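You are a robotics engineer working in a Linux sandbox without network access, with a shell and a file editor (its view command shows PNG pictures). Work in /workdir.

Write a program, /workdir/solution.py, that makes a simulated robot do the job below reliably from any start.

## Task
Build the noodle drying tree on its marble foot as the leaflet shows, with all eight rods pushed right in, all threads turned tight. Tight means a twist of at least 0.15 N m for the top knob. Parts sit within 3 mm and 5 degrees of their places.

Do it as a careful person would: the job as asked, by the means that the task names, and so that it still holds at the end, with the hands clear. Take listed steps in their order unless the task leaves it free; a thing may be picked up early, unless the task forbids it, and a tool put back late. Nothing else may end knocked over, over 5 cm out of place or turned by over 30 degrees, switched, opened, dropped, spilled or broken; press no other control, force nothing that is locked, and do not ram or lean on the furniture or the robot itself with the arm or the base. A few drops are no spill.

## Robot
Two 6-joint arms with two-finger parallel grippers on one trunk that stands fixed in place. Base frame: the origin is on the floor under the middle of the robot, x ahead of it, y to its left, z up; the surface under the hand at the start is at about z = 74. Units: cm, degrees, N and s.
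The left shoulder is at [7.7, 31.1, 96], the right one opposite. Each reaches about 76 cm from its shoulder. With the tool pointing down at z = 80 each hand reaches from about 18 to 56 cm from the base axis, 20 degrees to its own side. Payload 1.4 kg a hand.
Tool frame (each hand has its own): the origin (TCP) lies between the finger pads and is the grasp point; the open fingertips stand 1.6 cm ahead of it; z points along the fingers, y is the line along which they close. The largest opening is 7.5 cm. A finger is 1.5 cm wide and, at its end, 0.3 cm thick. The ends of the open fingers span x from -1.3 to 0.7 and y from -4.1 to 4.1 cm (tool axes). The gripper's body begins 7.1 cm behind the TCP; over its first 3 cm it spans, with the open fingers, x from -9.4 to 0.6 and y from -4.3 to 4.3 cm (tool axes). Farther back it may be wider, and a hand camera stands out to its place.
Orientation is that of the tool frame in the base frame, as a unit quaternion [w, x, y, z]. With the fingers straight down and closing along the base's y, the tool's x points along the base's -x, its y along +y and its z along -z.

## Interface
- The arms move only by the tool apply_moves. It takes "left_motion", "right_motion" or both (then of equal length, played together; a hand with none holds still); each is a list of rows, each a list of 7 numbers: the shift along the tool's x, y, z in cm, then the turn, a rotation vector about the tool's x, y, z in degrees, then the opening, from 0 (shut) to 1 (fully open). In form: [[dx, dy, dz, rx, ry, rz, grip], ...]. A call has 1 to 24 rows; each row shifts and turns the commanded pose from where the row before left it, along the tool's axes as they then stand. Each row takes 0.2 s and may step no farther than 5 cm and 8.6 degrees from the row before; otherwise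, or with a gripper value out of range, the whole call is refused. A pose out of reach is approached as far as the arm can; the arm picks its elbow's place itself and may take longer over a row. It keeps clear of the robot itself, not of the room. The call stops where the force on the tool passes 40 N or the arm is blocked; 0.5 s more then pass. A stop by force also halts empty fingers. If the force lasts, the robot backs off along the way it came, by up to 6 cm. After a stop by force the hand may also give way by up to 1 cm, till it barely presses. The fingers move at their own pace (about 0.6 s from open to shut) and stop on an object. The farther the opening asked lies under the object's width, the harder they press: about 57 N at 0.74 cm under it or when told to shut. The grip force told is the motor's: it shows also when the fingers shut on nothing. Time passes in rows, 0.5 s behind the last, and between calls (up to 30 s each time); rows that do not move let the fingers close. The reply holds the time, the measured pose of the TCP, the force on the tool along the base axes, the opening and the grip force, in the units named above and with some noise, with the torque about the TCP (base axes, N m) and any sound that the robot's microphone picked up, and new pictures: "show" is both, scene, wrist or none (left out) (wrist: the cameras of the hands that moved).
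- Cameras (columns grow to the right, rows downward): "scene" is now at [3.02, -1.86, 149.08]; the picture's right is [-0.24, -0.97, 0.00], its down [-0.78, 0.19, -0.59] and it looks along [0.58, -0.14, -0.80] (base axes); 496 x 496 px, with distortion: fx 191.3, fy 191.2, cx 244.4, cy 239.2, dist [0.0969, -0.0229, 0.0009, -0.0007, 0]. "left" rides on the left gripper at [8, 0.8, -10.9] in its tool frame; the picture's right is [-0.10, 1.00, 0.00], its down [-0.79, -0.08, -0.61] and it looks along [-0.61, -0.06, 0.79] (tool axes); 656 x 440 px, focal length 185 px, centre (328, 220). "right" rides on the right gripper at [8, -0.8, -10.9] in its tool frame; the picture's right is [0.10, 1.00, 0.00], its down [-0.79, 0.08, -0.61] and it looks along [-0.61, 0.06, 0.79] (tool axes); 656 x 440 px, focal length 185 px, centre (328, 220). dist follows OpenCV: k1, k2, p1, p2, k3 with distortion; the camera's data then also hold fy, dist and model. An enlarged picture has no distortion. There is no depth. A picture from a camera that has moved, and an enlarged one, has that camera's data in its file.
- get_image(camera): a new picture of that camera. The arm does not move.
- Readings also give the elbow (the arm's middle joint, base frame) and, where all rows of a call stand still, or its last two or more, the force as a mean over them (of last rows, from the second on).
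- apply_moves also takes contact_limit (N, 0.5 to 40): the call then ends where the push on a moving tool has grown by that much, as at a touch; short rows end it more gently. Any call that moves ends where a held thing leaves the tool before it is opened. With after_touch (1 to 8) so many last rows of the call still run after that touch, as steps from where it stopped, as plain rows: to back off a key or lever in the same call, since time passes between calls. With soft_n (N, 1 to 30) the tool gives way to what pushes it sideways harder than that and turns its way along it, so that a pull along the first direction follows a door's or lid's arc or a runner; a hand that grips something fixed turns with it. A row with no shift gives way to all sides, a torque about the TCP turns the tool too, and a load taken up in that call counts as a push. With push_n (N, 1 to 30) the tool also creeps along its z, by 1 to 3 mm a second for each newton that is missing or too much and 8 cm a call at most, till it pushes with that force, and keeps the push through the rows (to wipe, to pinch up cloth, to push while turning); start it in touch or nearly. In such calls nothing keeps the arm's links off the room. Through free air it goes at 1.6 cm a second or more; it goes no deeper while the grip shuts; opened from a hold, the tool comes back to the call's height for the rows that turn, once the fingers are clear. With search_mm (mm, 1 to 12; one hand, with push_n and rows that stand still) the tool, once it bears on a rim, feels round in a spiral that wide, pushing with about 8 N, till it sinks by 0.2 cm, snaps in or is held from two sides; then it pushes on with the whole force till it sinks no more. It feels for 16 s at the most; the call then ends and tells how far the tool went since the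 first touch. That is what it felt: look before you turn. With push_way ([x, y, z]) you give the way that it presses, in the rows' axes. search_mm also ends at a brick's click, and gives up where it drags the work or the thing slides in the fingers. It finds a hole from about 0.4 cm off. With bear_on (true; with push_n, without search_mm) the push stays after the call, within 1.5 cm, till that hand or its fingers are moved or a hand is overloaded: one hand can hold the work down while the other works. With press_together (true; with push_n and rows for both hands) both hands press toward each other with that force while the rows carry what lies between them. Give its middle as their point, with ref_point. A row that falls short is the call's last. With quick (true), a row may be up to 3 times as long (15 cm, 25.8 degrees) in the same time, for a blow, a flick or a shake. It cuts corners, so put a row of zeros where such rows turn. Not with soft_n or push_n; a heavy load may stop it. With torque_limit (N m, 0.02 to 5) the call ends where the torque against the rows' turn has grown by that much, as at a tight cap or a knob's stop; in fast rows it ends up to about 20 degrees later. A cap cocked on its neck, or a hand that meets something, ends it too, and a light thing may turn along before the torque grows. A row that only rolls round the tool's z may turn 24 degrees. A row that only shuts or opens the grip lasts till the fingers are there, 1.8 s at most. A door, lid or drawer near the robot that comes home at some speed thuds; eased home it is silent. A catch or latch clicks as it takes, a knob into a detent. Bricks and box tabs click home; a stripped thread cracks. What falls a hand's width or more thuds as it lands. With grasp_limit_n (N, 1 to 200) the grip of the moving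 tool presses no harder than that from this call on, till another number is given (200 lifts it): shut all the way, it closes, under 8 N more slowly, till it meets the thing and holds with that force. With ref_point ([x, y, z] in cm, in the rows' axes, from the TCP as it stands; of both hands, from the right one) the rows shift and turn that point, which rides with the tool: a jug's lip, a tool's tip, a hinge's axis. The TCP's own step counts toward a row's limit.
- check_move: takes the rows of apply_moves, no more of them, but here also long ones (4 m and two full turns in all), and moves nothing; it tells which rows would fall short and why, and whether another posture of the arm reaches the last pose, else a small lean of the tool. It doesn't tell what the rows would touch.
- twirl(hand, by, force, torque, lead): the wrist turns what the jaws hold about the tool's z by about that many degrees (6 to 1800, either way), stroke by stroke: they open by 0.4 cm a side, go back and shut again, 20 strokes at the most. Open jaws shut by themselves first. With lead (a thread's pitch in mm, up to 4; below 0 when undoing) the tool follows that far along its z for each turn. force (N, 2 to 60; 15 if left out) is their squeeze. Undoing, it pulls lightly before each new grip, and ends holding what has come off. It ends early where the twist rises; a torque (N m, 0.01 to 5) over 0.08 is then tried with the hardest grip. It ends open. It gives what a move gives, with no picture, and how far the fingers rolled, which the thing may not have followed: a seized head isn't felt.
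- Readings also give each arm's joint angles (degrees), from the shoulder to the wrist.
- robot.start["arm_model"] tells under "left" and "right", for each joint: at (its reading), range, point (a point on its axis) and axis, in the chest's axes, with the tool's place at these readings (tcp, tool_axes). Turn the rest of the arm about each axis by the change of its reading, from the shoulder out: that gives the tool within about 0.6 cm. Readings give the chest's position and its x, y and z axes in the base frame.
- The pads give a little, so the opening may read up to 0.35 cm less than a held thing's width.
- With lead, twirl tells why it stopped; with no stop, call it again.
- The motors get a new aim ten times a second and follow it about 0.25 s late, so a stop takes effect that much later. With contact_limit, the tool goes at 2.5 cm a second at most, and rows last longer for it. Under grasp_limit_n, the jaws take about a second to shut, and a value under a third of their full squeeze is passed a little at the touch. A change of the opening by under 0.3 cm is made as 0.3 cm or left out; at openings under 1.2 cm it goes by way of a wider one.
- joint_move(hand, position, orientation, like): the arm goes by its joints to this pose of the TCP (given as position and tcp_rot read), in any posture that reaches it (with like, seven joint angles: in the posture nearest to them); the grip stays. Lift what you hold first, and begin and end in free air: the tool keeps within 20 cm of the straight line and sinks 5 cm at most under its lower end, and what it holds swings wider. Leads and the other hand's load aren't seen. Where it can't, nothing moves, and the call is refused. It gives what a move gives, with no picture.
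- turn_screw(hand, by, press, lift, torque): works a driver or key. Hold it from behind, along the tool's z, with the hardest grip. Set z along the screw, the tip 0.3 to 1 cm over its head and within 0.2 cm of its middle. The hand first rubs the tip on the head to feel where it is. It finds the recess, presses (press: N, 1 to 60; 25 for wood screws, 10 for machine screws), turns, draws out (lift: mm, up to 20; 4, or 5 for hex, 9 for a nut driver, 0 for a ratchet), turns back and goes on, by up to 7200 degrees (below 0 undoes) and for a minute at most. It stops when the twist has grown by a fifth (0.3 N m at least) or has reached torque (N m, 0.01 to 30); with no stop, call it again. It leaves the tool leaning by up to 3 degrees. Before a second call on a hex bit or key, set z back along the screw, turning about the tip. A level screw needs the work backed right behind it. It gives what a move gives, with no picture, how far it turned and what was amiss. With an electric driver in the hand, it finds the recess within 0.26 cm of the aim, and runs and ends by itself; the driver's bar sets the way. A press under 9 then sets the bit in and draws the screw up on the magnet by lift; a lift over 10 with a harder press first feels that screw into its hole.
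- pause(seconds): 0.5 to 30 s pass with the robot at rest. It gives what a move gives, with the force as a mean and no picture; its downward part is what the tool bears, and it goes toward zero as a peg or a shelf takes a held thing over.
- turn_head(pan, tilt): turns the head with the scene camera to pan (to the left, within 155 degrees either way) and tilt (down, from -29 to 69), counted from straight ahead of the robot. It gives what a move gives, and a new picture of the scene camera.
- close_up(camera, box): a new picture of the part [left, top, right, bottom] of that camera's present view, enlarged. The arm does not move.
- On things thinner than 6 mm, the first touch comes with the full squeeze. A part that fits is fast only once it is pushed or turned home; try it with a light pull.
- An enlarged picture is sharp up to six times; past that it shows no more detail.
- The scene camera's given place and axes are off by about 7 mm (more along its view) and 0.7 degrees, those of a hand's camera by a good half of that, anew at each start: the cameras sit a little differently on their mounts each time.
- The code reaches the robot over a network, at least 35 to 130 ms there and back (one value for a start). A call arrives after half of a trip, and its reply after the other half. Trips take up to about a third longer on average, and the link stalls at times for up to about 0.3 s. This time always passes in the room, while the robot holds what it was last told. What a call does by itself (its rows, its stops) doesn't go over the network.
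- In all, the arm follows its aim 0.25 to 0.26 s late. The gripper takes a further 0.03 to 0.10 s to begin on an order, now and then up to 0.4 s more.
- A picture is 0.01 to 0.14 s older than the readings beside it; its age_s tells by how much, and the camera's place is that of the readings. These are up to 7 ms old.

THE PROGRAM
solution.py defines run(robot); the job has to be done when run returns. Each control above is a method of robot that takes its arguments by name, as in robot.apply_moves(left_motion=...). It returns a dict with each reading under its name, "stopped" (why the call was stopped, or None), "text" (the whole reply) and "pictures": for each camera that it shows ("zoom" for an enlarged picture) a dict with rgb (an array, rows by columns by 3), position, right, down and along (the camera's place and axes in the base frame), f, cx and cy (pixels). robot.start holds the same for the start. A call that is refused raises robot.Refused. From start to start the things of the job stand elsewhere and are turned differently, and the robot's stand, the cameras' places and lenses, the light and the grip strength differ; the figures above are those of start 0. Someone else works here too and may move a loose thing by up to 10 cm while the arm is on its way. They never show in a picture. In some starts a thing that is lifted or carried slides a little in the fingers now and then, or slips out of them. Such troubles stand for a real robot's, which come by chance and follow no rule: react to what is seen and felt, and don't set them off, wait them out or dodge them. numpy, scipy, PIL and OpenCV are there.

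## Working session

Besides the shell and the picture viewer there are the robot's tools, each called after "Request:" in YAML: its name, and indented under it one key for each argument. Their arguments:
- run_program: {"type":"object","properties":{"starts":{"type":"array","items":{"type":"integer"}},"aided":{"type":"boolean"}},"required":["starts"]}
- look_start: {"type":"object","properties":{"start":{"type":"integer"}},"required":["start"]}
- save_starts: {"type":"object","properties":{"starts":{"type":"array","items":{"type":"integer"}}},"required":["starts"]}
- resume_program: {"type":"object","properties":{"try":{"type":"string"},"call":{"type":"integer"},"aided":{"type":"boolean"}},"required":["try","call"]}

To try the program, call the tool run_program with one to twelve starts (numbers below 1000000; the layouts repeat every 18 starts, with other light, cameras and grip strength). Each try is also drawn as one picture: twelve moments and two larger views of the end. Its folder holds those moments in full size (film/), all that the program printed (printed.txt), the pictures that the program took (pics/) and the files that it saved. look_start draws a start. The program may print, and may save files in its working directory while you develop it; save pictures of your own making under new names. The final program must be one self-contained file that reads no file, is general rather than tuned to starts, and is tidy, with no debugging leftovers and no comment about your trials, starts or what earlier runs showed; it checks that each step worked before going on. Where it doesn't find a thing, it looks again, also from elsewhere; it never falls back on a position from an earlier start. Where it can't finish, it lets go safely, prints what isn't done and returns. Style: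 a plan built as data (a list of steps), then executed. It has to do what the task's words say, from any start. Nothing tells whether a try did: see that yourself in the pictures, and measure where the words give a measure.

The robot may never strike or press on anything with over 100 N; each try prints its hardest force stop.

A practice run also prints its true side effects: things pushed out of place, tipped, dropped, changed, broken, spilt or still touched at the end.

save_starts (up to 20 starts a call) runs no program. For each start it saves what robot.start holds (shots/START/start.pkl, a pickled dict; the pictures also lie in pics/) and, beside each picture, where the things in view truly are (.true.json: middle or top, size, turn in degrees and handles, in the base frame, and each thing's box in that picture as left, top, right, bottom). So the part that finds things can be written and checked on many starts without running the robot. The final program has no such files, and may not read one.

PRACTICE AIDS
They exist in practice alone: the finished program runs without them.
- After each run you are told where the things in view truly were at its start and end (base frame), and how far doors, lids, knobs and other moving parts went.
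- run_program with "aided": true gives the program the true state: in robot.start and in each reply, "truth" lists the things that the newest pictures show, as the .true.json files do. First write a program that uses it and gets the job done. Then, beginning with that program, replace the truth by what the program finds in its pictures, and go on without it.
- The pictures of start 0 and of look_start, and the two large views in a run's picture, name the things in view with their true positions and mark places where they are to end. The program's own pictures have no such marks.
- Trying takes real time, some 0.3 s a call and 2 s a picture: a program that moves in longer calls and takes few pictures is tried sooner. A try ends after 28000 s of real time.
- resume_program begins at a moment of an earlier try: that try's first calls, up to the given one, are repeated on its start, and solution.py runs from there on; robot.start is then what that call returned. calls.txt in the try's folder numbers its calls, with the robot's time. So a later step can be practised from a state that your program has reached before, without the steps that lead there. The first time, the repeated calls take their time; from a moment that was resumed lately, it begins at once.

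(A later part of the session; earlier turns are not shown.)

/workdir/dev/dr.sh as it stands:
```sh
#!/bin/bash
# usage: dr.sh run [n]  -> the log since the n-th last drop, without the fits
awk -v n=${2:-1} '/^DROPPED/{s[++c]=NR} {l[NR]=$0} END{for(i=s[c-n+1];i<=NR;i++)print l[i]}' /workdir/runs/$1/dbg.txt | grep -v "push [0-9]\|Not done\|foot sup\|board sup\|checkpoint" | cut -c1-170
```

```bash
cd /workdir; echo === 1; grep -n "rod 4" runs/048_start1/dbg.txt | tail -32 | cut -c1-150 | head -22; echo === 8; grep "rod 7\|TRUTH" runs/048_start8/dbg.txt | tail -22 | cut -c1-190; echo === 10; grep -B8 -A3 "  ! c.*stopped" runs/048_start10/dbg.txt | cut -c1-260;  dev/dr.sh 048_start10 | head -20
```

```text
=== 1
652:TAKE c958 cpu446 rod 4 right cost 4.54 [1.21 0.   6.32] skew 0 lean -75
653:  fit358 c960 right rod 4 sup 0.23 n 180 d [-0.38 -0.11  1.1  -1.12  0.05 -0.26]
654:  fit359 c961 right rod 4 sup 0.51 n 124 d [ 1.43 -1.53  0.24 -1.05 -0.03  0.17]
655:>> Trouble: the rod 4 is not where it was.
656:TRUTH rod 4 [([69.2, 13.8, 74.5], 90, 115.0), ([30.0, 10.6, 75.5], 90, -96.0)]
657: search360 c978 scene rod 4 mark 0.50 [ 16.64 -56.77  74.51] tilt 90
658:  fit361 c978 scene rod 4 sup 0.51 n 141 d [-0.    0.    0.    0.01  0.    0.  ]
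660: search363 c980 right rod 4 mark 0.83 [ 16.1  -48.07  75.43] tilt 90
661:  fit364 c980 right rod 4 sup 0.87 n 144 d [-0.03 -0.    0.15  0.01  0.    0.01]
663:TAKE c980 cpu460 rod 4 right cost 5.00 [1.21 0.   6.32] skew 0 lean -75
664:  fit365 c982 right rod 4 sup 0.23 n 181 d [-0.26 -0.09  0.84 -0.18  0.04  0.05]
665:  fit366 c983 right rod 4 sup 0.52 n 123 d [ 1.53 -1.59 -0.03 -0.91 -0.04  0.32]
666:>> Trouble: the rod 4 is not where it was.
667:TRUTH rod 4 [([69.2, 13.8, 74.5], 90, 115.0), ([30.0, 10.6, 75.5], 90, -96.0)]
668: search367 c1000 scene rod 4 mark 0.48 [ 16.59 -56.55  74.78] tilt 90
669:  fit368 c1000 scene rod 4 sup 0.51 n 141 d [-0.   -0.    0.01 -0.    0.    0.  ]
671: search370 c1002 right rod 4 mark 0.85 [ 16.41 -48.16  74.33] tilt 90
672:  fit371 c1002 right rod 4 sup 0.87 n 152 d [ 0.   -0.   -0.    0.02  0.    0.  ]
674:TAKE c1002 cpu494 rod 4 right cost 1.18 [-1.4   0.    7.88] skew 0 lean 75
675:  fit372 c1004 right rod 4 sup 0.49 n 154 d [ 0.54  0.1   0.01  0.94 -0.38 -0.02]
676:  fit373 c1005 right rod 4 sup 0.50 n 153 d [ 0.54  0.22 -0.    0.08 -0.   -0.08]
677:>> Trouble: the rod 4 is not where it was.
=== 8
  fit353 c984 left  rod 7 sup 0.96 n 159 d [ 0.05  0.06  0.03 -0.05  0.07 -0.03]
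  fit354 c986 left  rod 7 sup 0.95 n 152 d [ 0.02 -0.02 -0.02 -0.12  0.13 -0.14]
>> Trouble: the fingers missed the rod 7.
TRUTH rod 7 [([46.4, 10.9, 74.5], 90, 129.0), ([43.2, 6.5, 74.5], 90, 131.0), ([52.0, 27.0, 76.3], 90, 13.0)]
 search355 c1011 scene rod 7 mark 0.82 [46.28 10.81 74.44] tilt 90
  fit356 c1011 scene rod 7 sup 0.96 n 176 d [ 0.    0.   -0.    0.   -0.01  0.  ]
 search361 c1013 left  rod 7 mark 0.98 [46.24 10.8  74.52] tilt 90
  fit362 c1013 left  rod 7 sup 0.94 n 168 d [ 0.   -0.   -0.01 -0.03  0.04 -0.03]
TAKE c1013 cpu424 rod 7 left cost 3.16 [-1.25  0.    9.5 ] skew 0 lean 90
  fit363 c1015 left  rod 7 sup 0.96 n 160 d [ 0.03  0.05  0.05 -0.07  0.11 -0.07]
  fit364 c1017 left  rod 7 sup 0.79 n 152 d [ 0.01 -0.03  0.03 -0.1   0.03 -0.21]
>> Trouble: the fingers missed the rod 7.
TRUTH rod 7 [([46.4, 10.9, 74.5], 90, 129.0), ([43.2, 6.5, 74.5], 90, 131.0), ([52.0, 27.0, 76.3], 90, 13.0)]
 search365 c1042 scene rod 7 mark 0.81 [46.22 10.79 74.54] tilt 90
  fit366 c1042 scene rod 7 sup 0.96 n 184 d [ 0.    0.   -0.    0.01 -0.01  0.  ]
 search371 c1044 left  rod 7 mark 0.98 [46.22 10.86 74.6 ] tilt 90
  fit372 c1044 left  rod 7 sup 0.94 n 168 d [ 0.   -0.03 -0.04 -0.04  0.04 -0.05]
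TAKE c1044 cpu445 rod 7 left cost 3.13 [-1.25  0.    9.5 ] skew 0 lean 90
  fit373 c1046 left  rod 7 sup 0.97 n 155 d [-0.07 -0.04  0.08 -0.67  0.64 -0.61]
  fit374 c1048 left  rod 7 sup 0.96 n 151 d [-0.02 -0.08 -0.02 -0.06  0.11 -0.1 ]
>> Trouble: the fingers missed the rod 7.
>> Stopped: the fingers missed the rod 7.
=== 10
  fit68 c46 right post sup 0.78 n 240 d [-0.05 -0.03  0.03  0.22  0.2   0.21]
  fit69 c46 right red hub sup 0.88 n 173 d [-0.06  0.02  0.14  0.39  0.57 -0.2 ]
 search70 c46 right knob mark 0.87 [ 39.19 -47.98  76.66] tilt 1
  fit71 c46 right knob sup 0.75 n 237 d [-0.   -0.    0.01 -0.07 -0.    0.  ]
== checkpoint stick [0] call 46
TAKE c46 cpu103 stick right cost 2.82 [-1.18  0.    8.55] skew 0 lean 65
  fit72 c48 right stick sup 0.92 n 266 d [-0.08 -0.   -0.01 -0.19  0.05 -0.31]
  fit73 c50 right stick sup 0.88 n 265 d [0.01 0.04 0.04 0.11 0.06 0.09]
  ! c55 stopped in row 1 (right hand): the force on the tool passed its limit at 40 N (the readings are from after the stop); the commanded pose is now the measured one ['stops so far: 1, the hardest at 40 N', 'stopped in row 1 (right hand): the force on the t
  ! c56 None ['stops so far: 1, the hardest at 40 N']
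  ! c57 None ['stops so far: 1, the hardest at 40 N']
c57 t139 cpu103 taken right p [ 39.64 -39.98  82.39] F [-0.8  0.  -0.4] gap 0.9 [-0.16  0.    0.21 -0.01 -0.26  0.  ]
DROPPED spacer row 6 [ 29.16 -28.32  85.09]
>> Trouble: the spacer was let fall.
  ! c249 None ['stops so far: 1, the hardest at 40 N']
TRUTH spacer [([26.6, -16.9, 75.3], 90, 157.0)]
 search144 c264 scene spacer mark 0.92 [ 26.51 -16.82  75.55] tilt 89
  fit145 c264 scene spacer sup 0.75 n 243 d [-0.02  0.01  0.05 -0.17 -0.09  0.12]
  ! c265 None ['stops so far: 1, the hardest at 40 N']
 search148 c266 right spacer mark 0.95 [ 26.54 -16.9   75.38] tilt 90
  fit149 c266 right spacer sup 0.84 n 236 d [-0.    0.    0.01  0.05 -0.08 -0.1 ]
>> Stopped: the spacer lies where it cannot be taken.
  ! c267 None ['stops so far: 1, the hardest at 40 N']
```

View /workdir/runs/048_start4/film/11_1812s.png

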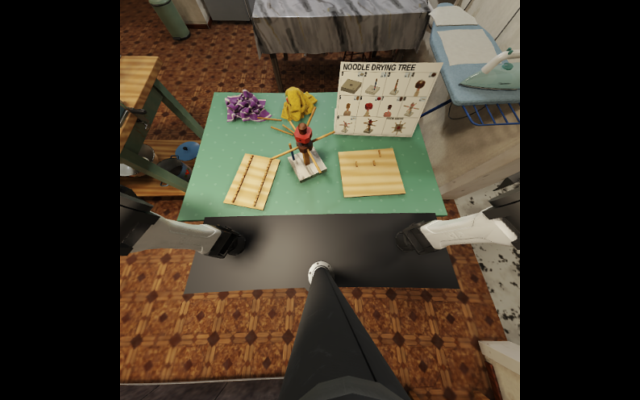

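```bash
cd /workdir; ls; ls src dev; wc -l src/*.py; cat /tmp/l.py; python3 /tmp/l.py runs/048_start10 right 44 60
```

```text
__pycache__
dev
layouts.py
pics
runs
shots
solution.py
src
start0
dev:
base0.py
batch.py
cases.pkl
cases.py
chk.py
cl.py
cmp.py
dr.sh
e1.py
e10.py
e11.py
e12.py
e2.py
e3.py
e4.py
e5.py
e6.py
e7.py
e8.py
e9.py
e_b.py
e_common.py
e_dbg.py
e_drop.py
e_x.py
e_y.py
ekf.py
head.py
hs.py
hue.py
judge.py
kin0.py
lg.sh
load.py
mc.py
mem.py
mk.sh
mock.py
mock2.py
mock3.py
mont.py
one.py
pushes.py
replay.py
resc.py
rp.py
rp2.py
rr.py
searches.pkl
src_v1
src_v10
src_v11
src_v12
src_v13
src_v14
src_v2
src_v3
src_v4
src_v5
src_v6
src_v7
src_v8
src_v9
src_v9pre
sub.py
sur.py
sur2.py
sv.py
t1.py
t10.py
t11.py
t12.py
t13.py
t14.py
t15.py
t16.py
t17.py
t18.py
t19.py
t2.py
t20.py
t21.py
t22.py
t23.py
t24.py
t25.py
t26.py
t27.py
t28.py
t29.py
t3.py
t30.py
t31.py
t32.py
t33.py
t34.py
t35.py
t36.py
t37.py
t38.py
t39.py
t4.py
t40.py
t41.py
t42.py
t43.py
t44.py
t45.py
t46.py
t47.py
t48.py
t49.py
t5.py
t50.py
t51.py
t52.py
t6.py
t7.py
t8.py
t9.py
txt.py
which.txt
why.py

src:
a_geom.py
b_shape.py
c_parts.py
c_view.py
c_wfind.py
d_kin.py
e_belief.py
f_plan.py
g_arm.py
h_cell.py
i_watch.py
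i_xfind.py
j_hold.py
k_skills.py
l_fit.py
m_screw.py
n_steps.py
    96 src/a_geom.py
   191 src/b_shape.py
   122 src/c_parts.py
   232 src/c_view.py
   212 src/c_wfind.py
    76 src/d_kin.py
   163 src/e_belief.py
   182 src/f_plan.py
   185 src/g_arm.py
   175 src/h_cell.py
    51 src/i_watch.py
   175 src/i_xfind.py
   196 src/j_hold.py
   145 src/k_skills.py
   261 src/l_fit.py
   135 src/m_screw.py
   144 src/n_steps.py
  2741 total
exec(open('/workdir/dev/sur.py').read().split("if __name__")[0])
L=pickle.load(open(sys.argv[1]+'/log.pkl','rb'));h=sys.argv[2]
for i in range(int(sys.argv[3]),int(sys.argv[4])):
    n,k,d=L[i]
    if 'time' in d: print(i,n,len(k.get(h+'_motion',[])),d['time'],d[h+'_position'],'F',d[h+'_wrist_force'],'gap',d[h+'_finger_gap'],d['stopped'],[l for l in d['text'].split('\n') if 'heard' in l])
    else: print(i,n)
44 close_up
45 apply_moves 4 121.0 [39.67, -45.91, 88.96] F [-1.9, 1.3, 0.0] gap 7.5 None []
46 close_up
47 apply_moves 21 130.4 [40.47, -40.46, 82.39] F [-2.0, 3.0, 0.6] gap 2.65 None []
48 close_up
49 apply_moves 3 131.9 [40.53, -39.75, 79.43] F [0.0, 0.5, 1.3] gap 2.65 None []
50 close_up
51 apply_moves 1 132.9 [40.51, -39.76, 79.43] F [-0.5, 0.2, 0.3] gap 2.65 None []
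52 apply_moves 1 133.6 [40.51, -39.75, 79.43] F [-0.4, 0.0, 0.3] gap 2.65 None []
53 apply_moves 1 134.5 [40.49, -39.6, 79.33] F [1.7, -2.1, -0.4] gap 2.65 None []
54 apply_moves 2 135.5 [40.43, -39.13, 77.46] F [0.7, -0.8, -0.1] gap 2.65 None []
55 apply_moves 1 136.3 [40.39, -39.21, 77.64] F [-0.1, 0.5, 0.6] gap 0.92 stopped in row 1 (right hand): the force on the tool passed its limit at 40 N (the readings are from after the stop); the commanded pose is now the measured one []
56 joint_move 0 137.6 [40.36, -39.24, 77.61] F [0.2, 0.6, 0.0] gap 1.0 None []
57 apply_moves 4 139.0 [40.32, -40.32, 82.42] F [-0.8, 0.0, -0.4] gap 0.9 None []
58 apply_moves 12 142.3 [38.18, -26.95, 86.55] F [0.5, -0.1, -0.3] gap 2.6 None []
59 joint_move 0 143.1 [38.16, -26.96, 86.53] F [-0.1, -0.1, -0.5] gap 2.6 None []
```

```bash
cd /workdir; cat src/k_skills.py
```

```text
# ---------------------------------------------------------------- taking parts and setting them down

def rename_axes(belief, name, T):
    """Describe a symmetric part by T, another of its equal frames."""
    slot, before = belief.slots[name], belief.values[name]
    belief.values[name] = before @ inv(belief[name]) @ T
    change = np.eye(len(belief.cov))
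    change[slot, slot] = lever(belief.values[name][:3, 3] - before[:3, 3])
    belief.cov = change @ belief.cov @ change.T


def close_on(arm, name, squeeze=200):
    """Shut the fingers, and make sure that they hold the part."""
    arm.set_gap(0, grasp_limit_n=squeeze)
    width = HOLDING[kind_of(name)].width
    if not width - 0.5 < arm.gap < width + 0.25:
        arm.set_gap(gap_for(name))
        arm.glide(arm.tool @ shift(z=-RETREAT))
        text = f'the fingers missed the {name}'
        raise Trouble(text) if arm.belief.parents[name] else Lost(name, text)


def grip_part(arm, name):
    """Shut the fingers on a part; the pads centre it and square it to themselves."""
    close_on(arm, name)
    belief, arm.held = arm.belief, name
    belief.attach(name, arm.hand)
    belief.loosen(name, doubt((0.08, 0.3, 0.08), (3, 1, 3), arm.tool))
    grip = arm.grip
    along_part = -grip[:3, 3] @ grip[:3, 2]
    axis = grip[:3, 2] * (1, 0, 1)
    side = grip[:3, 0] if HOLDING[kind_of(name)].turns > 4 else np.cross(Y, axis) * np.sign(grip[1, 1])
    squared = frame(apply(grip, (0, 0, along_part)) * (1, 0, 1), axis, side) @ shift(z=-along_part)
    carry = lever(arm.tool[:3, 3] - belief[name][:3, 3])
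    information = carry.T @ firmness((np.inf, 0.02, np.inf), (0.3, np.inf, 0.3), arm.tool) @ carry
    belief.relate(name, arm.hand, arm.tool @ squared, information)


def take(cell, choice):
    """Pick a part up in the chosen way."""
    belief, arm, name, grasp = cell.belief, choice.arm, choice.name, turn(Z, choice.skew) @ choice.grasp
    cell.tried.setdefault(name, []).append((arm.hand, grasp))
    rename_axes(belief, name, choice.place)
    rest(cell.other(arm))
    arm.opening = gap_for(name) / OPEN
    for go, height in ((arm.travel, HOVER), (arm.glide, 2.0)):
        go(above(belief[name] @ grasp, height))
        if not cell.look(arm.camera, name, least=0.5) and cell.in_sight(arm.camera, name, 0.4):
            belief.loosen(name, lying_doubt(kind_of(name), belief[name], 0.7, 0.2, 1.5, 4))
            if not cell.look(arm.camera, name, least=0.6):
                raise Lost(name, f'the {name} is not where it was')
        change = offset(belief[name] @ grasp, choice.place @ grasp)
        if (norm(change[:3]) > 1 or norm(change[3:]) > 6) and not Reach(cell, arm, name).allows(belief[name] @ grasp):
            raise Trouble(f'the {name} lies otherwise than it seemed')
    arm.settle(above(belief[name] @ grasp, 2.0), within=0.15)
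    arm.glide(belief[name] @ grasp, step=1.0)
    grip_part(arm, name)
    belief.loosen(name, doubt(0, (0, 0, 0.6 * choice.skew), belief[name]))
    arm.glide(above(arm.tool, HOVER))


def set_down(cell, choice):
    """Put the held part on the table in the chosen way."""
    arm, place = choice.arm, choice.place @ turn(Z, choice.skew)
    rest(cell.other(arm))
    arm.travel(above(place @ inv(arm.grip), HOVER))
    arm.glide(shift(z=0.6) @ place @ inv(arm.grip))
    arm.glide(shift(z=-0.15) @ place @ inv(arm.grip), step=0.15)
    name = arm.release(None)
    arm.set_gap(gap_for(name))
    arm.glide(above(arm.tool, HOVER))
    cell.unsure.add(name)


def put_away(cell, arm):
    """Set the held part down where that is easy; the longer the search, the less is asked."""
    reach, best = Reach(cell, arm, arm.held), Choice(np.inf)
    for k, place in enumerate(free_places(cell, arm.held, arm.tool[:3, 3])):
        best = min(best, reach.choose(place, [(0, inv(arm.grip))]))
        if best.cost < k / 20:
            break
    if best.arm is None:
        raise Trouble(f'there is no place to set the {arm.held} down')
    set_down(cell, best)


def relay(cell, name, price):
    """Move a part to a free place for which a price is low; tell whether there was a way to."""
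    reaches = [Reach(cell, arm, name) for arm in cell.arms.values()]
    here, best = cell.belief[name], (np.inf, None)
    grasps = [reach.grasps(functools.partial(reach.taking, here), anyhow=True)[:60] for reach in reaches]
    for k, place in enumerate(free_places(cell, name, here[:3, 3]) if any(grasps) else ()):
        first = min(reach.choose(place, some) for reach, some in zip(reaches, grasps))
        if first.cost < best[0]:
            best = min(best, (first.cost + price(place), first), key=lambda b: b[0])
        if best[0] < 3 + k / 20:
            break
    if first := best[1]:
        take(cell, Reach(cell, first.arm, name).choose(here, [(0, first.grasp)]))
        set_down(cell, first)
    return bool(first)


def rearrange(cell, name, errand):
    """Lay a part so that it suits an errand; if it is hemmed in, move the nearest other part away first."""
    own = KDTree(apply(cell.belief[name], part_points(kind_of(name))))

    def distance(other, place):
        return own.query(apply(place, part_points(kind_of(other))))[0].min()

    if relay(cell, name, lambda place: errand.choose(name, place).cost):
        return
    others = [other for other in PARTS + RODS if other != name and cell.knows(other) and not cell.belief.parents[other]]
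    for gap, other in sorted((distance(other, cell.belief[other]), other) for other in others):
        if gap < 10:
            find(cell, other)
            if relay(cell, other, lambda place: 0 if distance(other, place) > 12 else np.inf):
                return
    raise Missing(f'the {name} lies where it cannot be taken')


def loose_parts(cell, kind):
    """The parts of a kind that may be taken next, made sure of; one that has strayed comes first."""
    names = [name for name in PARTS + RODS if kind_of(name) == kind and not cell.belief.parents.get(name)]
    for name in names:
        if cell.knows(name) and name in cell.unsure and inspect(cell, name):
            return [name]
    if not any(map(cell.knows, names)):
        find(cell, names[0])
    return list(filter(cell.knows, names))


def way_to_take(cell, kind, seat, stroke, moved=None):
    """Choose a part and a grasp that will serve to fit it, laying things out anew where there is none."""
    for arm in cell.arms.values():
        if arm.held:
            put_away(cell, arm)
    for _ in range(4):
        names = loose_parts(cell, kind)
        errand = Errand(cell, names[0], seat(), stroke, moved)
        choices = [errand.choose(name, cell.belief[name]) for name in names]
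        if min(choices).arm:
            return min(choices, key=lambda c: c.cost - 0.02 * norm(c.place[:3, 3] - arm_base('right')) if c.arm else np.inf)
        rearrange(cell, names[0], errand)
    raise Missing(f'the {kind} could not be taken so that it fits')
```

```bash
cd /workdir; cat src/a_geom.py src/c_parts.py src/f_plan.py
```

```text
# ---------------------------------------------------------------- geometry

X, Y, Z = np.eye(3)


def unit(v):
    v = np.asarray(v, float)
    return v / np.maximum(np.linalg.norm(v, axis=-1, keepdims=True), 1e-12)


def rot(degrees):
    """Rotation matrix of a rotation vector given in degrees."""
    return cv2.Rodrigues(np.radians(np.asarray(degrees, float)))[0]


def rotvec(R):
    return np.degrees(Rotation.from_matrix(R[:3, :3]).as_rotvec())


def pose(p=(0, 0, 0), R=None):
    T = np.eye(4)
    T[:3, 3] = p
    if R is not None:
        T[:3, :3] = R[:3, :3]
    return T


def shift(x=0.0, y=0.0, z=0.0):
    return pose((x, y, z))


def turn(axis, degrees):
    return pose(R=rot(np.asarray(axis, float) * degrees))


def inv(T):
    return pose(-T[:3, :3].T @ T[:3, 3], T[:3, :3].T)


def apply(T, points):
    return np.asarray(points, float) @ T[:3, :3].T + T[:3, 3]


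def nudged(T, d):
    """T shifted by d[:3] and turned about its own origin by d[3:], in the outer axes."""
    return pose(T[:3, 3] + d[:3], rot(d[3:6]) @ T[:3, :3])


def offset(T, base):
    """The nudge that takes base to T."""
    return np.r_[T[:3, 3] - base[:3, 3], rotvec(T[:3, :3] @ base[:3, :3].T)]


def frame(p, z, x=X):
    """Pose at p with its z axis along z and its x axis as near to x as can be."""
    z = unit(z)
    if np.linalg.norm(np.cross(z, x)) < 1e-6:
        x = np.roll(x, 1)
    y = unit(np.cross(z, x))
    return pose(p, np.column_stack([np.cross(y, z), y, z]))


def heading(v):
    return float(np.degrees(np.arctan2(v[1], v[0])))


def level(degrees):
    return np.array([np.cos(np.radians(degrees)), np.sin(np.radians(degrees)), 0.0])


def angle(a, b):
    return float(np.degrees(np.arccos(np.clip(unit(a) @ unit(b), -1, 1))))


def wrap(degrees, period=360.0):
    return (degrees + period / 2) % period - period / 2


def norm(v):
    return float(np.linalg.norm(v))


def twice(T):
    """The rotation of T, for both halves of a nudge."""
    return np.kron(np.eye(2), T[:3, :3])


def doubt(shifts, turns, axes=np.eye(3)):
    """Covariance of a nudge, from standard deviations in cm and degrees along some axes."""
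    deviations = np.r_[np.broadcast_to(shifts, 3), np.broadcast_to(turns, 3)]
    return twice(axes) @ np.diag(deviations ** 2.0) @ twice(axes).T


def firmness(shifts, turns, axes=np.eye(3)):
    """The inverse of that covariance; a deviation may be infinite."""
    return doubt(1 / np.asarray(shifts, float), 1 / np.asarray(turns, float), axes)
# ---------------------------------------------------------------- the parts and the hand

TABLE = 74.0
FOOT_HEIGHT, POST_HOLE_DEPTH, STICK_HOLE_DEPTH = 3.2, 2.4, 2.2
STICK_HOLE, STICK_LENGTH = (5.0, -5.0), 14.0
SHOULDER, POST_TOP, POST_LENGTH = 15.2, 23.7, 24.9
HUB_HEIGHT, SPACER_HEIGHT, KNOB_HEIGHT = 2.6, 3.4, 3.4
ROD_LENGTH, HUB_RADIUS = 14.0, 3.0
RACK = [frame((-ROD_LENGTH / 2, 3.4 * (k - 3.5), 1.3), X, Z) for k in range(8)]
RESTS = {'rod': ('rod board', RACK),
         'stick': ('post board', [frame((-1.6 - 7 * way, 4.5, 1.3), way * X, Z) for way in (1, -1)])}


def foot_shape():
    """Origin in the middle of the top face."""
    shape = Shape(0.3).prism(square(15), -FOOT_HEIGHT, 0)
    shape.walls(square(15), square(2.48), -FOOT_HEIGHT, 0).slab(0, 0, (7.5, 7.5), 0)
    shape.slab(0, 0, (1.24, 1.24), 0).slab(*STICK_HOLE, (0.55, 0.55), 0)
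    shape.spacing = 0.12
    shape.prism(square(2.48), -POST_HOLE_DEPTH, 0, (False, True), hollow=True)
    return shape.prism(square(1.09, STICK_HOLE), -STICK_HOLE_DEPTH, 0, (False, True), hollow=True)


def stick_shape():
    """Origin at the blue end."""
    shape = Shape(0.12).tower([(0.69, 0), (1, 0.3), (1, STICK_LENGTH)]).prism(square(1), 11, 11, (True, False))
    shape.core = Shape().solid(square(0.8), 0, 11).solids
    return shape


def post_shape():
    """Origin at the thick end."""
    profile = [(2, 0), (2.4, 0.3), (2.4, SHOULDER), (1.6, SHOULDER), (1.6, POST_TOP - 0.3), (1.2, POST_TOP)]
    return Shape(0.15).tower(profile).lathe([(0.36, POST_TOP), (0.36, POST_LENGTH)], rims=(1,))


def hub_shape(hole_turn):
    """Origin in the middle of the underside; the rods' holes face along x and y."""
    outline = np.array([apply(turn(Z, 90 * k), (3, y, 0))[:2] for k in range(4) for y in (-1.8, 1.8)])
    hole = square(1.66, degrees=hole_turn)
    shape = Shape(0.15).prism(outline, 0, HUB_HEIGHT).prism(hole, 0, HUB_HEIGHT, hollow=True)
    for k in range(4):
        mouth = frame(level(90 * k) * 3 + Z * HUB_HEIGHT / 2, level(90 * k))
        shape.ring(mouth, 0.52, [(0, 1), (0, -1)])
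    return shape.walls(outline, hole, 0, HUB_HEIGHT)


def spacer_shape():
    shape = Shape(0.1).prism(square(2.57), 0, SPACER_HEIGHT)
    shape.prism(square(1.67), 0, SPACER_HEIGHT, hollow=True)
    return shape.walls(square(2.57), square(1.67), 0, SPACER_HEIGHT)


def knob_shape():
    profile = [(1.39, 0), (1.39, 1.3), (1.69, 2.0), (1.59, 2.8), (0.89, KNOB_HEIGHT)]
    return Shape(0.08).lathe(profile, rims=(0, 4)).ring(np.eye(4), 0.44, [(0, -1), (0, 1)])


def rod_shape():
    profile = [(0.37, 0), (0.5, 0.15), (0.5, ROD_LENGTH - 0.15), (0.37, ROD_LENGTH)]
    return Shape(0.2).lathe(profile, rims=(0, 3))


def board_shape(length, width, bars):
    """Origin in the middle of the top face; bars run along y, given as (x, y, length, height)."""
    outline = square(1) * (length, width)
    shape = Shape(0.5).prism(outline, -1, 0).solid(outline, -1, 0).slab(0, 0, (length / 2, width / 2), 0)
    shape.core = shape.solids[:1]
    for x, y, span, height in bars:
        shape.solid(square(1) * (0.85, span) + (x, y), 0, height).slab(x, y, (0.42, span / 2), min(height, 0.8))
    return shape


def leaflet_shape(width=42.0, back=0.42):
    """Origin in the middle of the lower edge; it leans back along x. Only its lowest strip is drawn."""
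    def sheet(height):
        return np.array([(0, -1, 0), (back, -1, 1), (back, 1, 1), (0, 1, 0)]) * (height, width / 2, height)

    shape, front, strip = Shape(0.4, bare=True), np.array([-1, 0, back]), sheet(5)
    for k in (0, 2, 3):
        shape.edge(strip[k], strip[(k + 1) % 4], front, -front)
    shape.core, shape.solids = ([Convex(np.vstack([sheet(h), sheet(h) + 0.3 * X]))] for h in (5, 27))
    return shape


SHAPES = {'post board': board_shape(29, 26, [(-6.1, 4.5, 3, 0.8), (2.9, 4.5, 3, 0.8), (6.7, 10, 4, 0.4)]),
          'rod board': board_shape(19, 28, [(x, 0, 26.4, 1.25) for x in (-5, 5)]),
          'leaflet': leaflet_shape(), 'foot': foot_shape(), 'stick': stick_shape(), 'post': post_shape(),
          'dark hub': hub_shape(0), 'spacer': spacer_shape(), 'red hub': hub_shape(45),
          'knob': knob_shape(), 'rod': rod_shape()}


def kind_of(name):
    return name.rstrip(' 0123456789')


def shape_of(name):
    return SHAPES[kind_of(name)]


PLATE = Shape().solid(square(1) * (24.7, 87) + (3.65, 0), 79, 85.3)
OPEN = 7.5
FINGER_SECTIONS = [(1.6, -0.6, 0, 0.3), (0.9, -1.0, 0, 0.4), (-1.1, -2.8, 0.05, 0.75),
                   (-4.0, -5.6, 0.2, 1.95), (-6.5, -9.4, 0.3, 2.9)]
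FINGER_EDGES = [((0.58, 0.33, 1.2), (0.59, 0.70, -0.9)), ((0.63, 1.03, -1.9), (0.64, 2.16, -4.6)),
                ((-0.95, -0.04, 0.9), (-4.15, 0.16, -2.6)), ((0.58, 0.04, 1.6), (0.58, 0.18, 1.6))]


@functools.cache
def gripper_shape(gap):
    """The gripper in the tool frame: the fingers' outlines and all that blocks a view."""
    shape = Shape(0.12, bare=True)
    for side in (-1, 1):
        for a, b in np.add(FINGER_EDGES, (0, gap / 2, 0)) * (1, side, 1):
            shape.edge(a, b, X - Z, Z - X)
        for pair in zip(FINGER_SECTIONS, FINGER_SECTIONS[1:]):
            shape.solids.append(Convex([(x, side * (gap / 2 + y), z) for z, back, *ys in pair
                                        for x in (back, 0.65) for y in ys]))
    half = max(4.3, gap / 2 + 2.9)
    shape.solids.append(block((-9.4, 0.65), (-half, half), (-9.8, -6.3)))
    shape.solids.append(block((-7.4, -1.4), (-3, 3), (-22, -9.8)))
    return shape
# ---------------------------------------------------------------- room for the arms

ARM_SOLIDS = [(1, block((-4.5, 4.5), (-5.5, 5.5), (0, 31))), (2, block((-4, 28), (-4.5, 4.5), (0.5, 10.5))),
              (3, block((-4, 11), (-4.5, 4.5), (-4, 7.5)))]
CAMERA_SOLIDS = [block((6.6, 10), (-2.2, 2.2), (-14, -10.6)), block((-2, 7), (-1.4, 1.4), (-13, -11.8))]


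def surface_points(solids, spacing=1.0):
    """Points along the lines between each solid's corners."""
    points = []
    for solid in solids:
        for a, b in itertools.combinations(solid.points, 2):
            points.append(np.linspace(a, b, 2 + int(norm(b - a) / spacing)))
    points = np.vstack(points)
    return points[np.unique((points / (0.7 * spacing)).round(), axis=0, return_index=True)[1]]


def grid(xs, ys, zs):
    return np.stack(np.meshgrid(xs, ys, zs), axis=-1).reshape(-1, 3)


# The plate under the arms and the head's mast, with the margin that the arms keep from them.
TRUNK = np.vstack([grid([16.9], np.arange(-44, 44.1, 0.5), [78.7, 82.3, 86.0]),
                   grid(np.arange(-6, 16, 2.0), np.arange(-44, 45, 2.0), [86.0]),
                   grid([-1.5], [-3.0, 0, 3.0], np.arange(88, 150, 2.0))])
LINK_RADIUS, GRAZE = 5.0, 0.25
WAY_LOW, WAY_HIGH = JOINT_LOW + (4, 4, 43, 4, 14, 4), JOINT_HIGH - (4, 4, 6, 4, 14, 4)


@functools.cache
def part_points(kind):
    if kind == 'leaflet':
        a, b, _, d = SHAPES[kind].solids[0].points[:4]
        return a + grid(np.linspace(0, 1, 22), np.linspace(0, 1, 30), [0])[:, :2] @ [b - a, d - a]
    return surface_points(SHAPES[kind].solids[1 if 'board' in kind else 0:], 1.5 if kind == 'foot' else 0.6)


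@dataclass
class Room:
    """What an arm has to keep clear of: points, and slabs given as (pose of the top, half sizes)."""
    points: np.ndarray
    slabs: list

    def height(self, points):
        """For each row of points, how far the nearest is from the table and the slabs."""
        least = points[..., 2] - TABLE
        for top, halves in self.slabs:
            local = apply(inv(top), points)
            beside = (np.abs(local[..., :2]) - halves).max(axis=-1)
            least = np.minimum(least, np.maximum(local[..., 2], beside))
        return least.min(axis=-1)

    def drop(self, points):
        """How far some points may sink till one rests on the table or well inside a slab."""
        least = points[:, 2].min() - TABLE
        for top, halves in self.slabs:
            local = apply(inv(top), points)
            over = np.all(np.abs(local[:, :2]) + 0.8 * (min(halves) > 3) < halves, axis=1)
            least = local[over, 2].min(initial=least)
        return least


class Body:
    """An arm with its hand at one opening and what it holds, as convex pieces.

    At work on a part, the fingers may come much nearer to things than the rest, and graze what it lies on.
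    If they are webbed, nothing may come between them either.
    """

    def __init__(self, hand, gap, load=None, at_work=False, webbed=False):
        *tips, palm, wrist = gripper_shape(round(gap, 1)).solids
        if webbed:
            tips = [Convex(np.vstack([tip.points, tip.points * (1, -1, 1)])) for tip in tips[:len(tips) // 2]]
        if load is not None:
            kind, grip = load
            tips.append(Convex(apply(grip, SHAPES[kind].corners())))
        self.hand = hand
        self.groups = [(6, tips, 2.5 if at_work else 1.0), (6, [palm, wrist] + CAMERA_SOLIDS, 1.0)]
        self.groups += [(link, [solid], 1.0) for link, solid in ARM_SOLIDS]
        self.corners = [np.vstack([solid.points for solid in solids]) for _, solids, _ in self.groups]

    def clearances(self, postures, room, enough=4.0):
        frames, least = links(self.hand, np.asarray(postures)), np.full(len(postures), enough)
        for (link, solids, weight), corners in zip(self.groups, self.corners):
            axes, places = frames[link][:, :3, :3], frames[link][:, :3, 3]
            if link == 6:
                world = corners @ axes.transpose(0, 2, 1) + places[:, None]
                least = np.minimum(least, weight * (room.height(world) + GRAZE * (weight > 1)))
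                for a, b in (frames[0][:, :3, 3] - 10 * Z, frames[0][:, :3, 3]), (frames[1][:, :3, 3], frames[2][:, :3, 3]):
                    least = np.minimum(least, from_segments(world, a, b) - LINK_RADIUS)
            low, high = corners.min(axis=0), corners.max(axis=0)
            middles, radius = axes @ (low + high) / 2 + places, norm(high - low) / 2 + enough
            points = room.points[within(room.points, middles.min(axis=0), middles.max(axis=0), radius)]
            rows, columns = np.nonzero(cdist(middles, points) < radius)
            local = np.einsum('ki,kij->kj', points[columns] - places[rows], axes[rows])
            for solid in solids:
                near = within(local, solid.low, solid.high, enough / weight)
                np.minimum.at(least, rows[near], weight * solid.distance(local[near]))
        return least

    def clearance(self, q, room):
        return float(self.clearances([q], room)[0])

    def points(self, q):
        frames = links(self.hand, q)
        return np.vstack([apply(frames[link], surface_points(solids, 2.0)) for link, solids, _ in self.groups])


def within(points, low, high, margin):
    return np.all((points > low - margin) & (points < high + margin), axis=1)


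def from_segments(points, a, b):
    """For each row of points, how far the nearest is from that row's segment."""
    points, run = points - a[:, None], (b - a)[:, None]
    share = np.clip((points * run).sum(axis=-1, keepdims=True) / (run ** 2).sum(axis=-1, keepdims=True), 0, 1)
    return np.linalg.norm(points - share * run, axis=-1).min(axis=1, initial=np.inf)


def joint_steps(a, b, degrees):
    travel = np.abs(b - a) @ (1.6, 1.4, 1.2, 0.8, 0.7, 0.5)
    return np.linspace(a, b, 2 + int(travel / degrees))[1:]


def route(body, start, goal, room, errors):
    """Corners of a free way in joint space, as wide of everything as may be; or None.

    errors are rows of degrees by which the joints may be off their readings on the way.
    """
    ends = np.array([start, goal])
    low = np.maximum(ends.min(axis=0) - (25, 35, 35, 45, 45, 60), WAY_LOW + errors.max(axis=0, initial=0))
    high = np.minimum(ends.max(axis=0) + (25, 15, 25, 35, 45, 60), WAY_HIGH + errors.min(axis=0, initial=0))
    at_ends = body.clearances(ends, room) - 0.15

    def free(margin, a, b):
        postures = joint_steps(a, b, 2.5)
        needed = np.minimum((at_ends + 0.02 * margin * cdist(postures, ends, 'cityblock')).min(axis=1), margin)
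        return all((body.clearances(postures[k::4], room, margin) >= needed[k::4]).all()
                   for k in (3, 1, 0, 2) if k < len(postures))

    for margin, tries in ((2.5, 250), (1.6, 500), (0.9, 1500)):
        way = grown_way(body.hand, start, goal, low, np.maximum(low, high), functools.partial(free, margin), tries)
        if way is not None:
            return straightened(way, functools.partial(free, margin))
    return None


def grown_way(hand, start, goal, low, high, free, tries):
    """Grow trees of free steps from both ends till they meet; lifts and retreats are tried first."""
    if free(start, goal):
        return [start, goal]
    rng = np.random.default_rng(1)
    trees = [[[start]], [[goal]]]
    for k in range(tries):
        own, other = trees[k % 2], trees[1 - k % 2]
        if k < 8 or k % 6 < 2:
            branch = own[rng.integers(len(own))]
            T = links(hand, branch[-1])[-1]
            away = rng.uniform(0, 8) * Z - rng.uniform(0, 6) * T[:3, 2] + rng.normal(0, min(k / 10, 3), 3)
            q = np.clip(joints_for(hand, pose(away) @ T), low, high)
        else:
            target = rng.uniform(low, high)
            branch = min(own, key=lambda way: norm(way[-1] - target))
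            q = branch[-1] + (target - branch[-1]) * min(1, rng.uniform(8, 45) / norm(target - branch[-1]))
        if free(branch[-1], q):
            own.append(branch + [q])
            meeting = min(other, key=lambda way: norm(way[-1] - q))
            if free(q, meeting[-1]):
                way = own[-1] + meeting[::-1]
                return way[::-1] if k % 2 else way
    return None


def straightened(way, free):
    for _ in range(3):
        way = [way[0]] + [q for a, b in zip(way, way[1:]) for q in ((a + b) / 2, b)]
        kept, k = [way[0]], 0
        while k < len(way) - 1:
            k = next(j for j in range(len(way) - 1, k, -1) if j == k + 1 or free(way[k], way[j]))
            kept.append(way[k])
        way = kept
    return way
```

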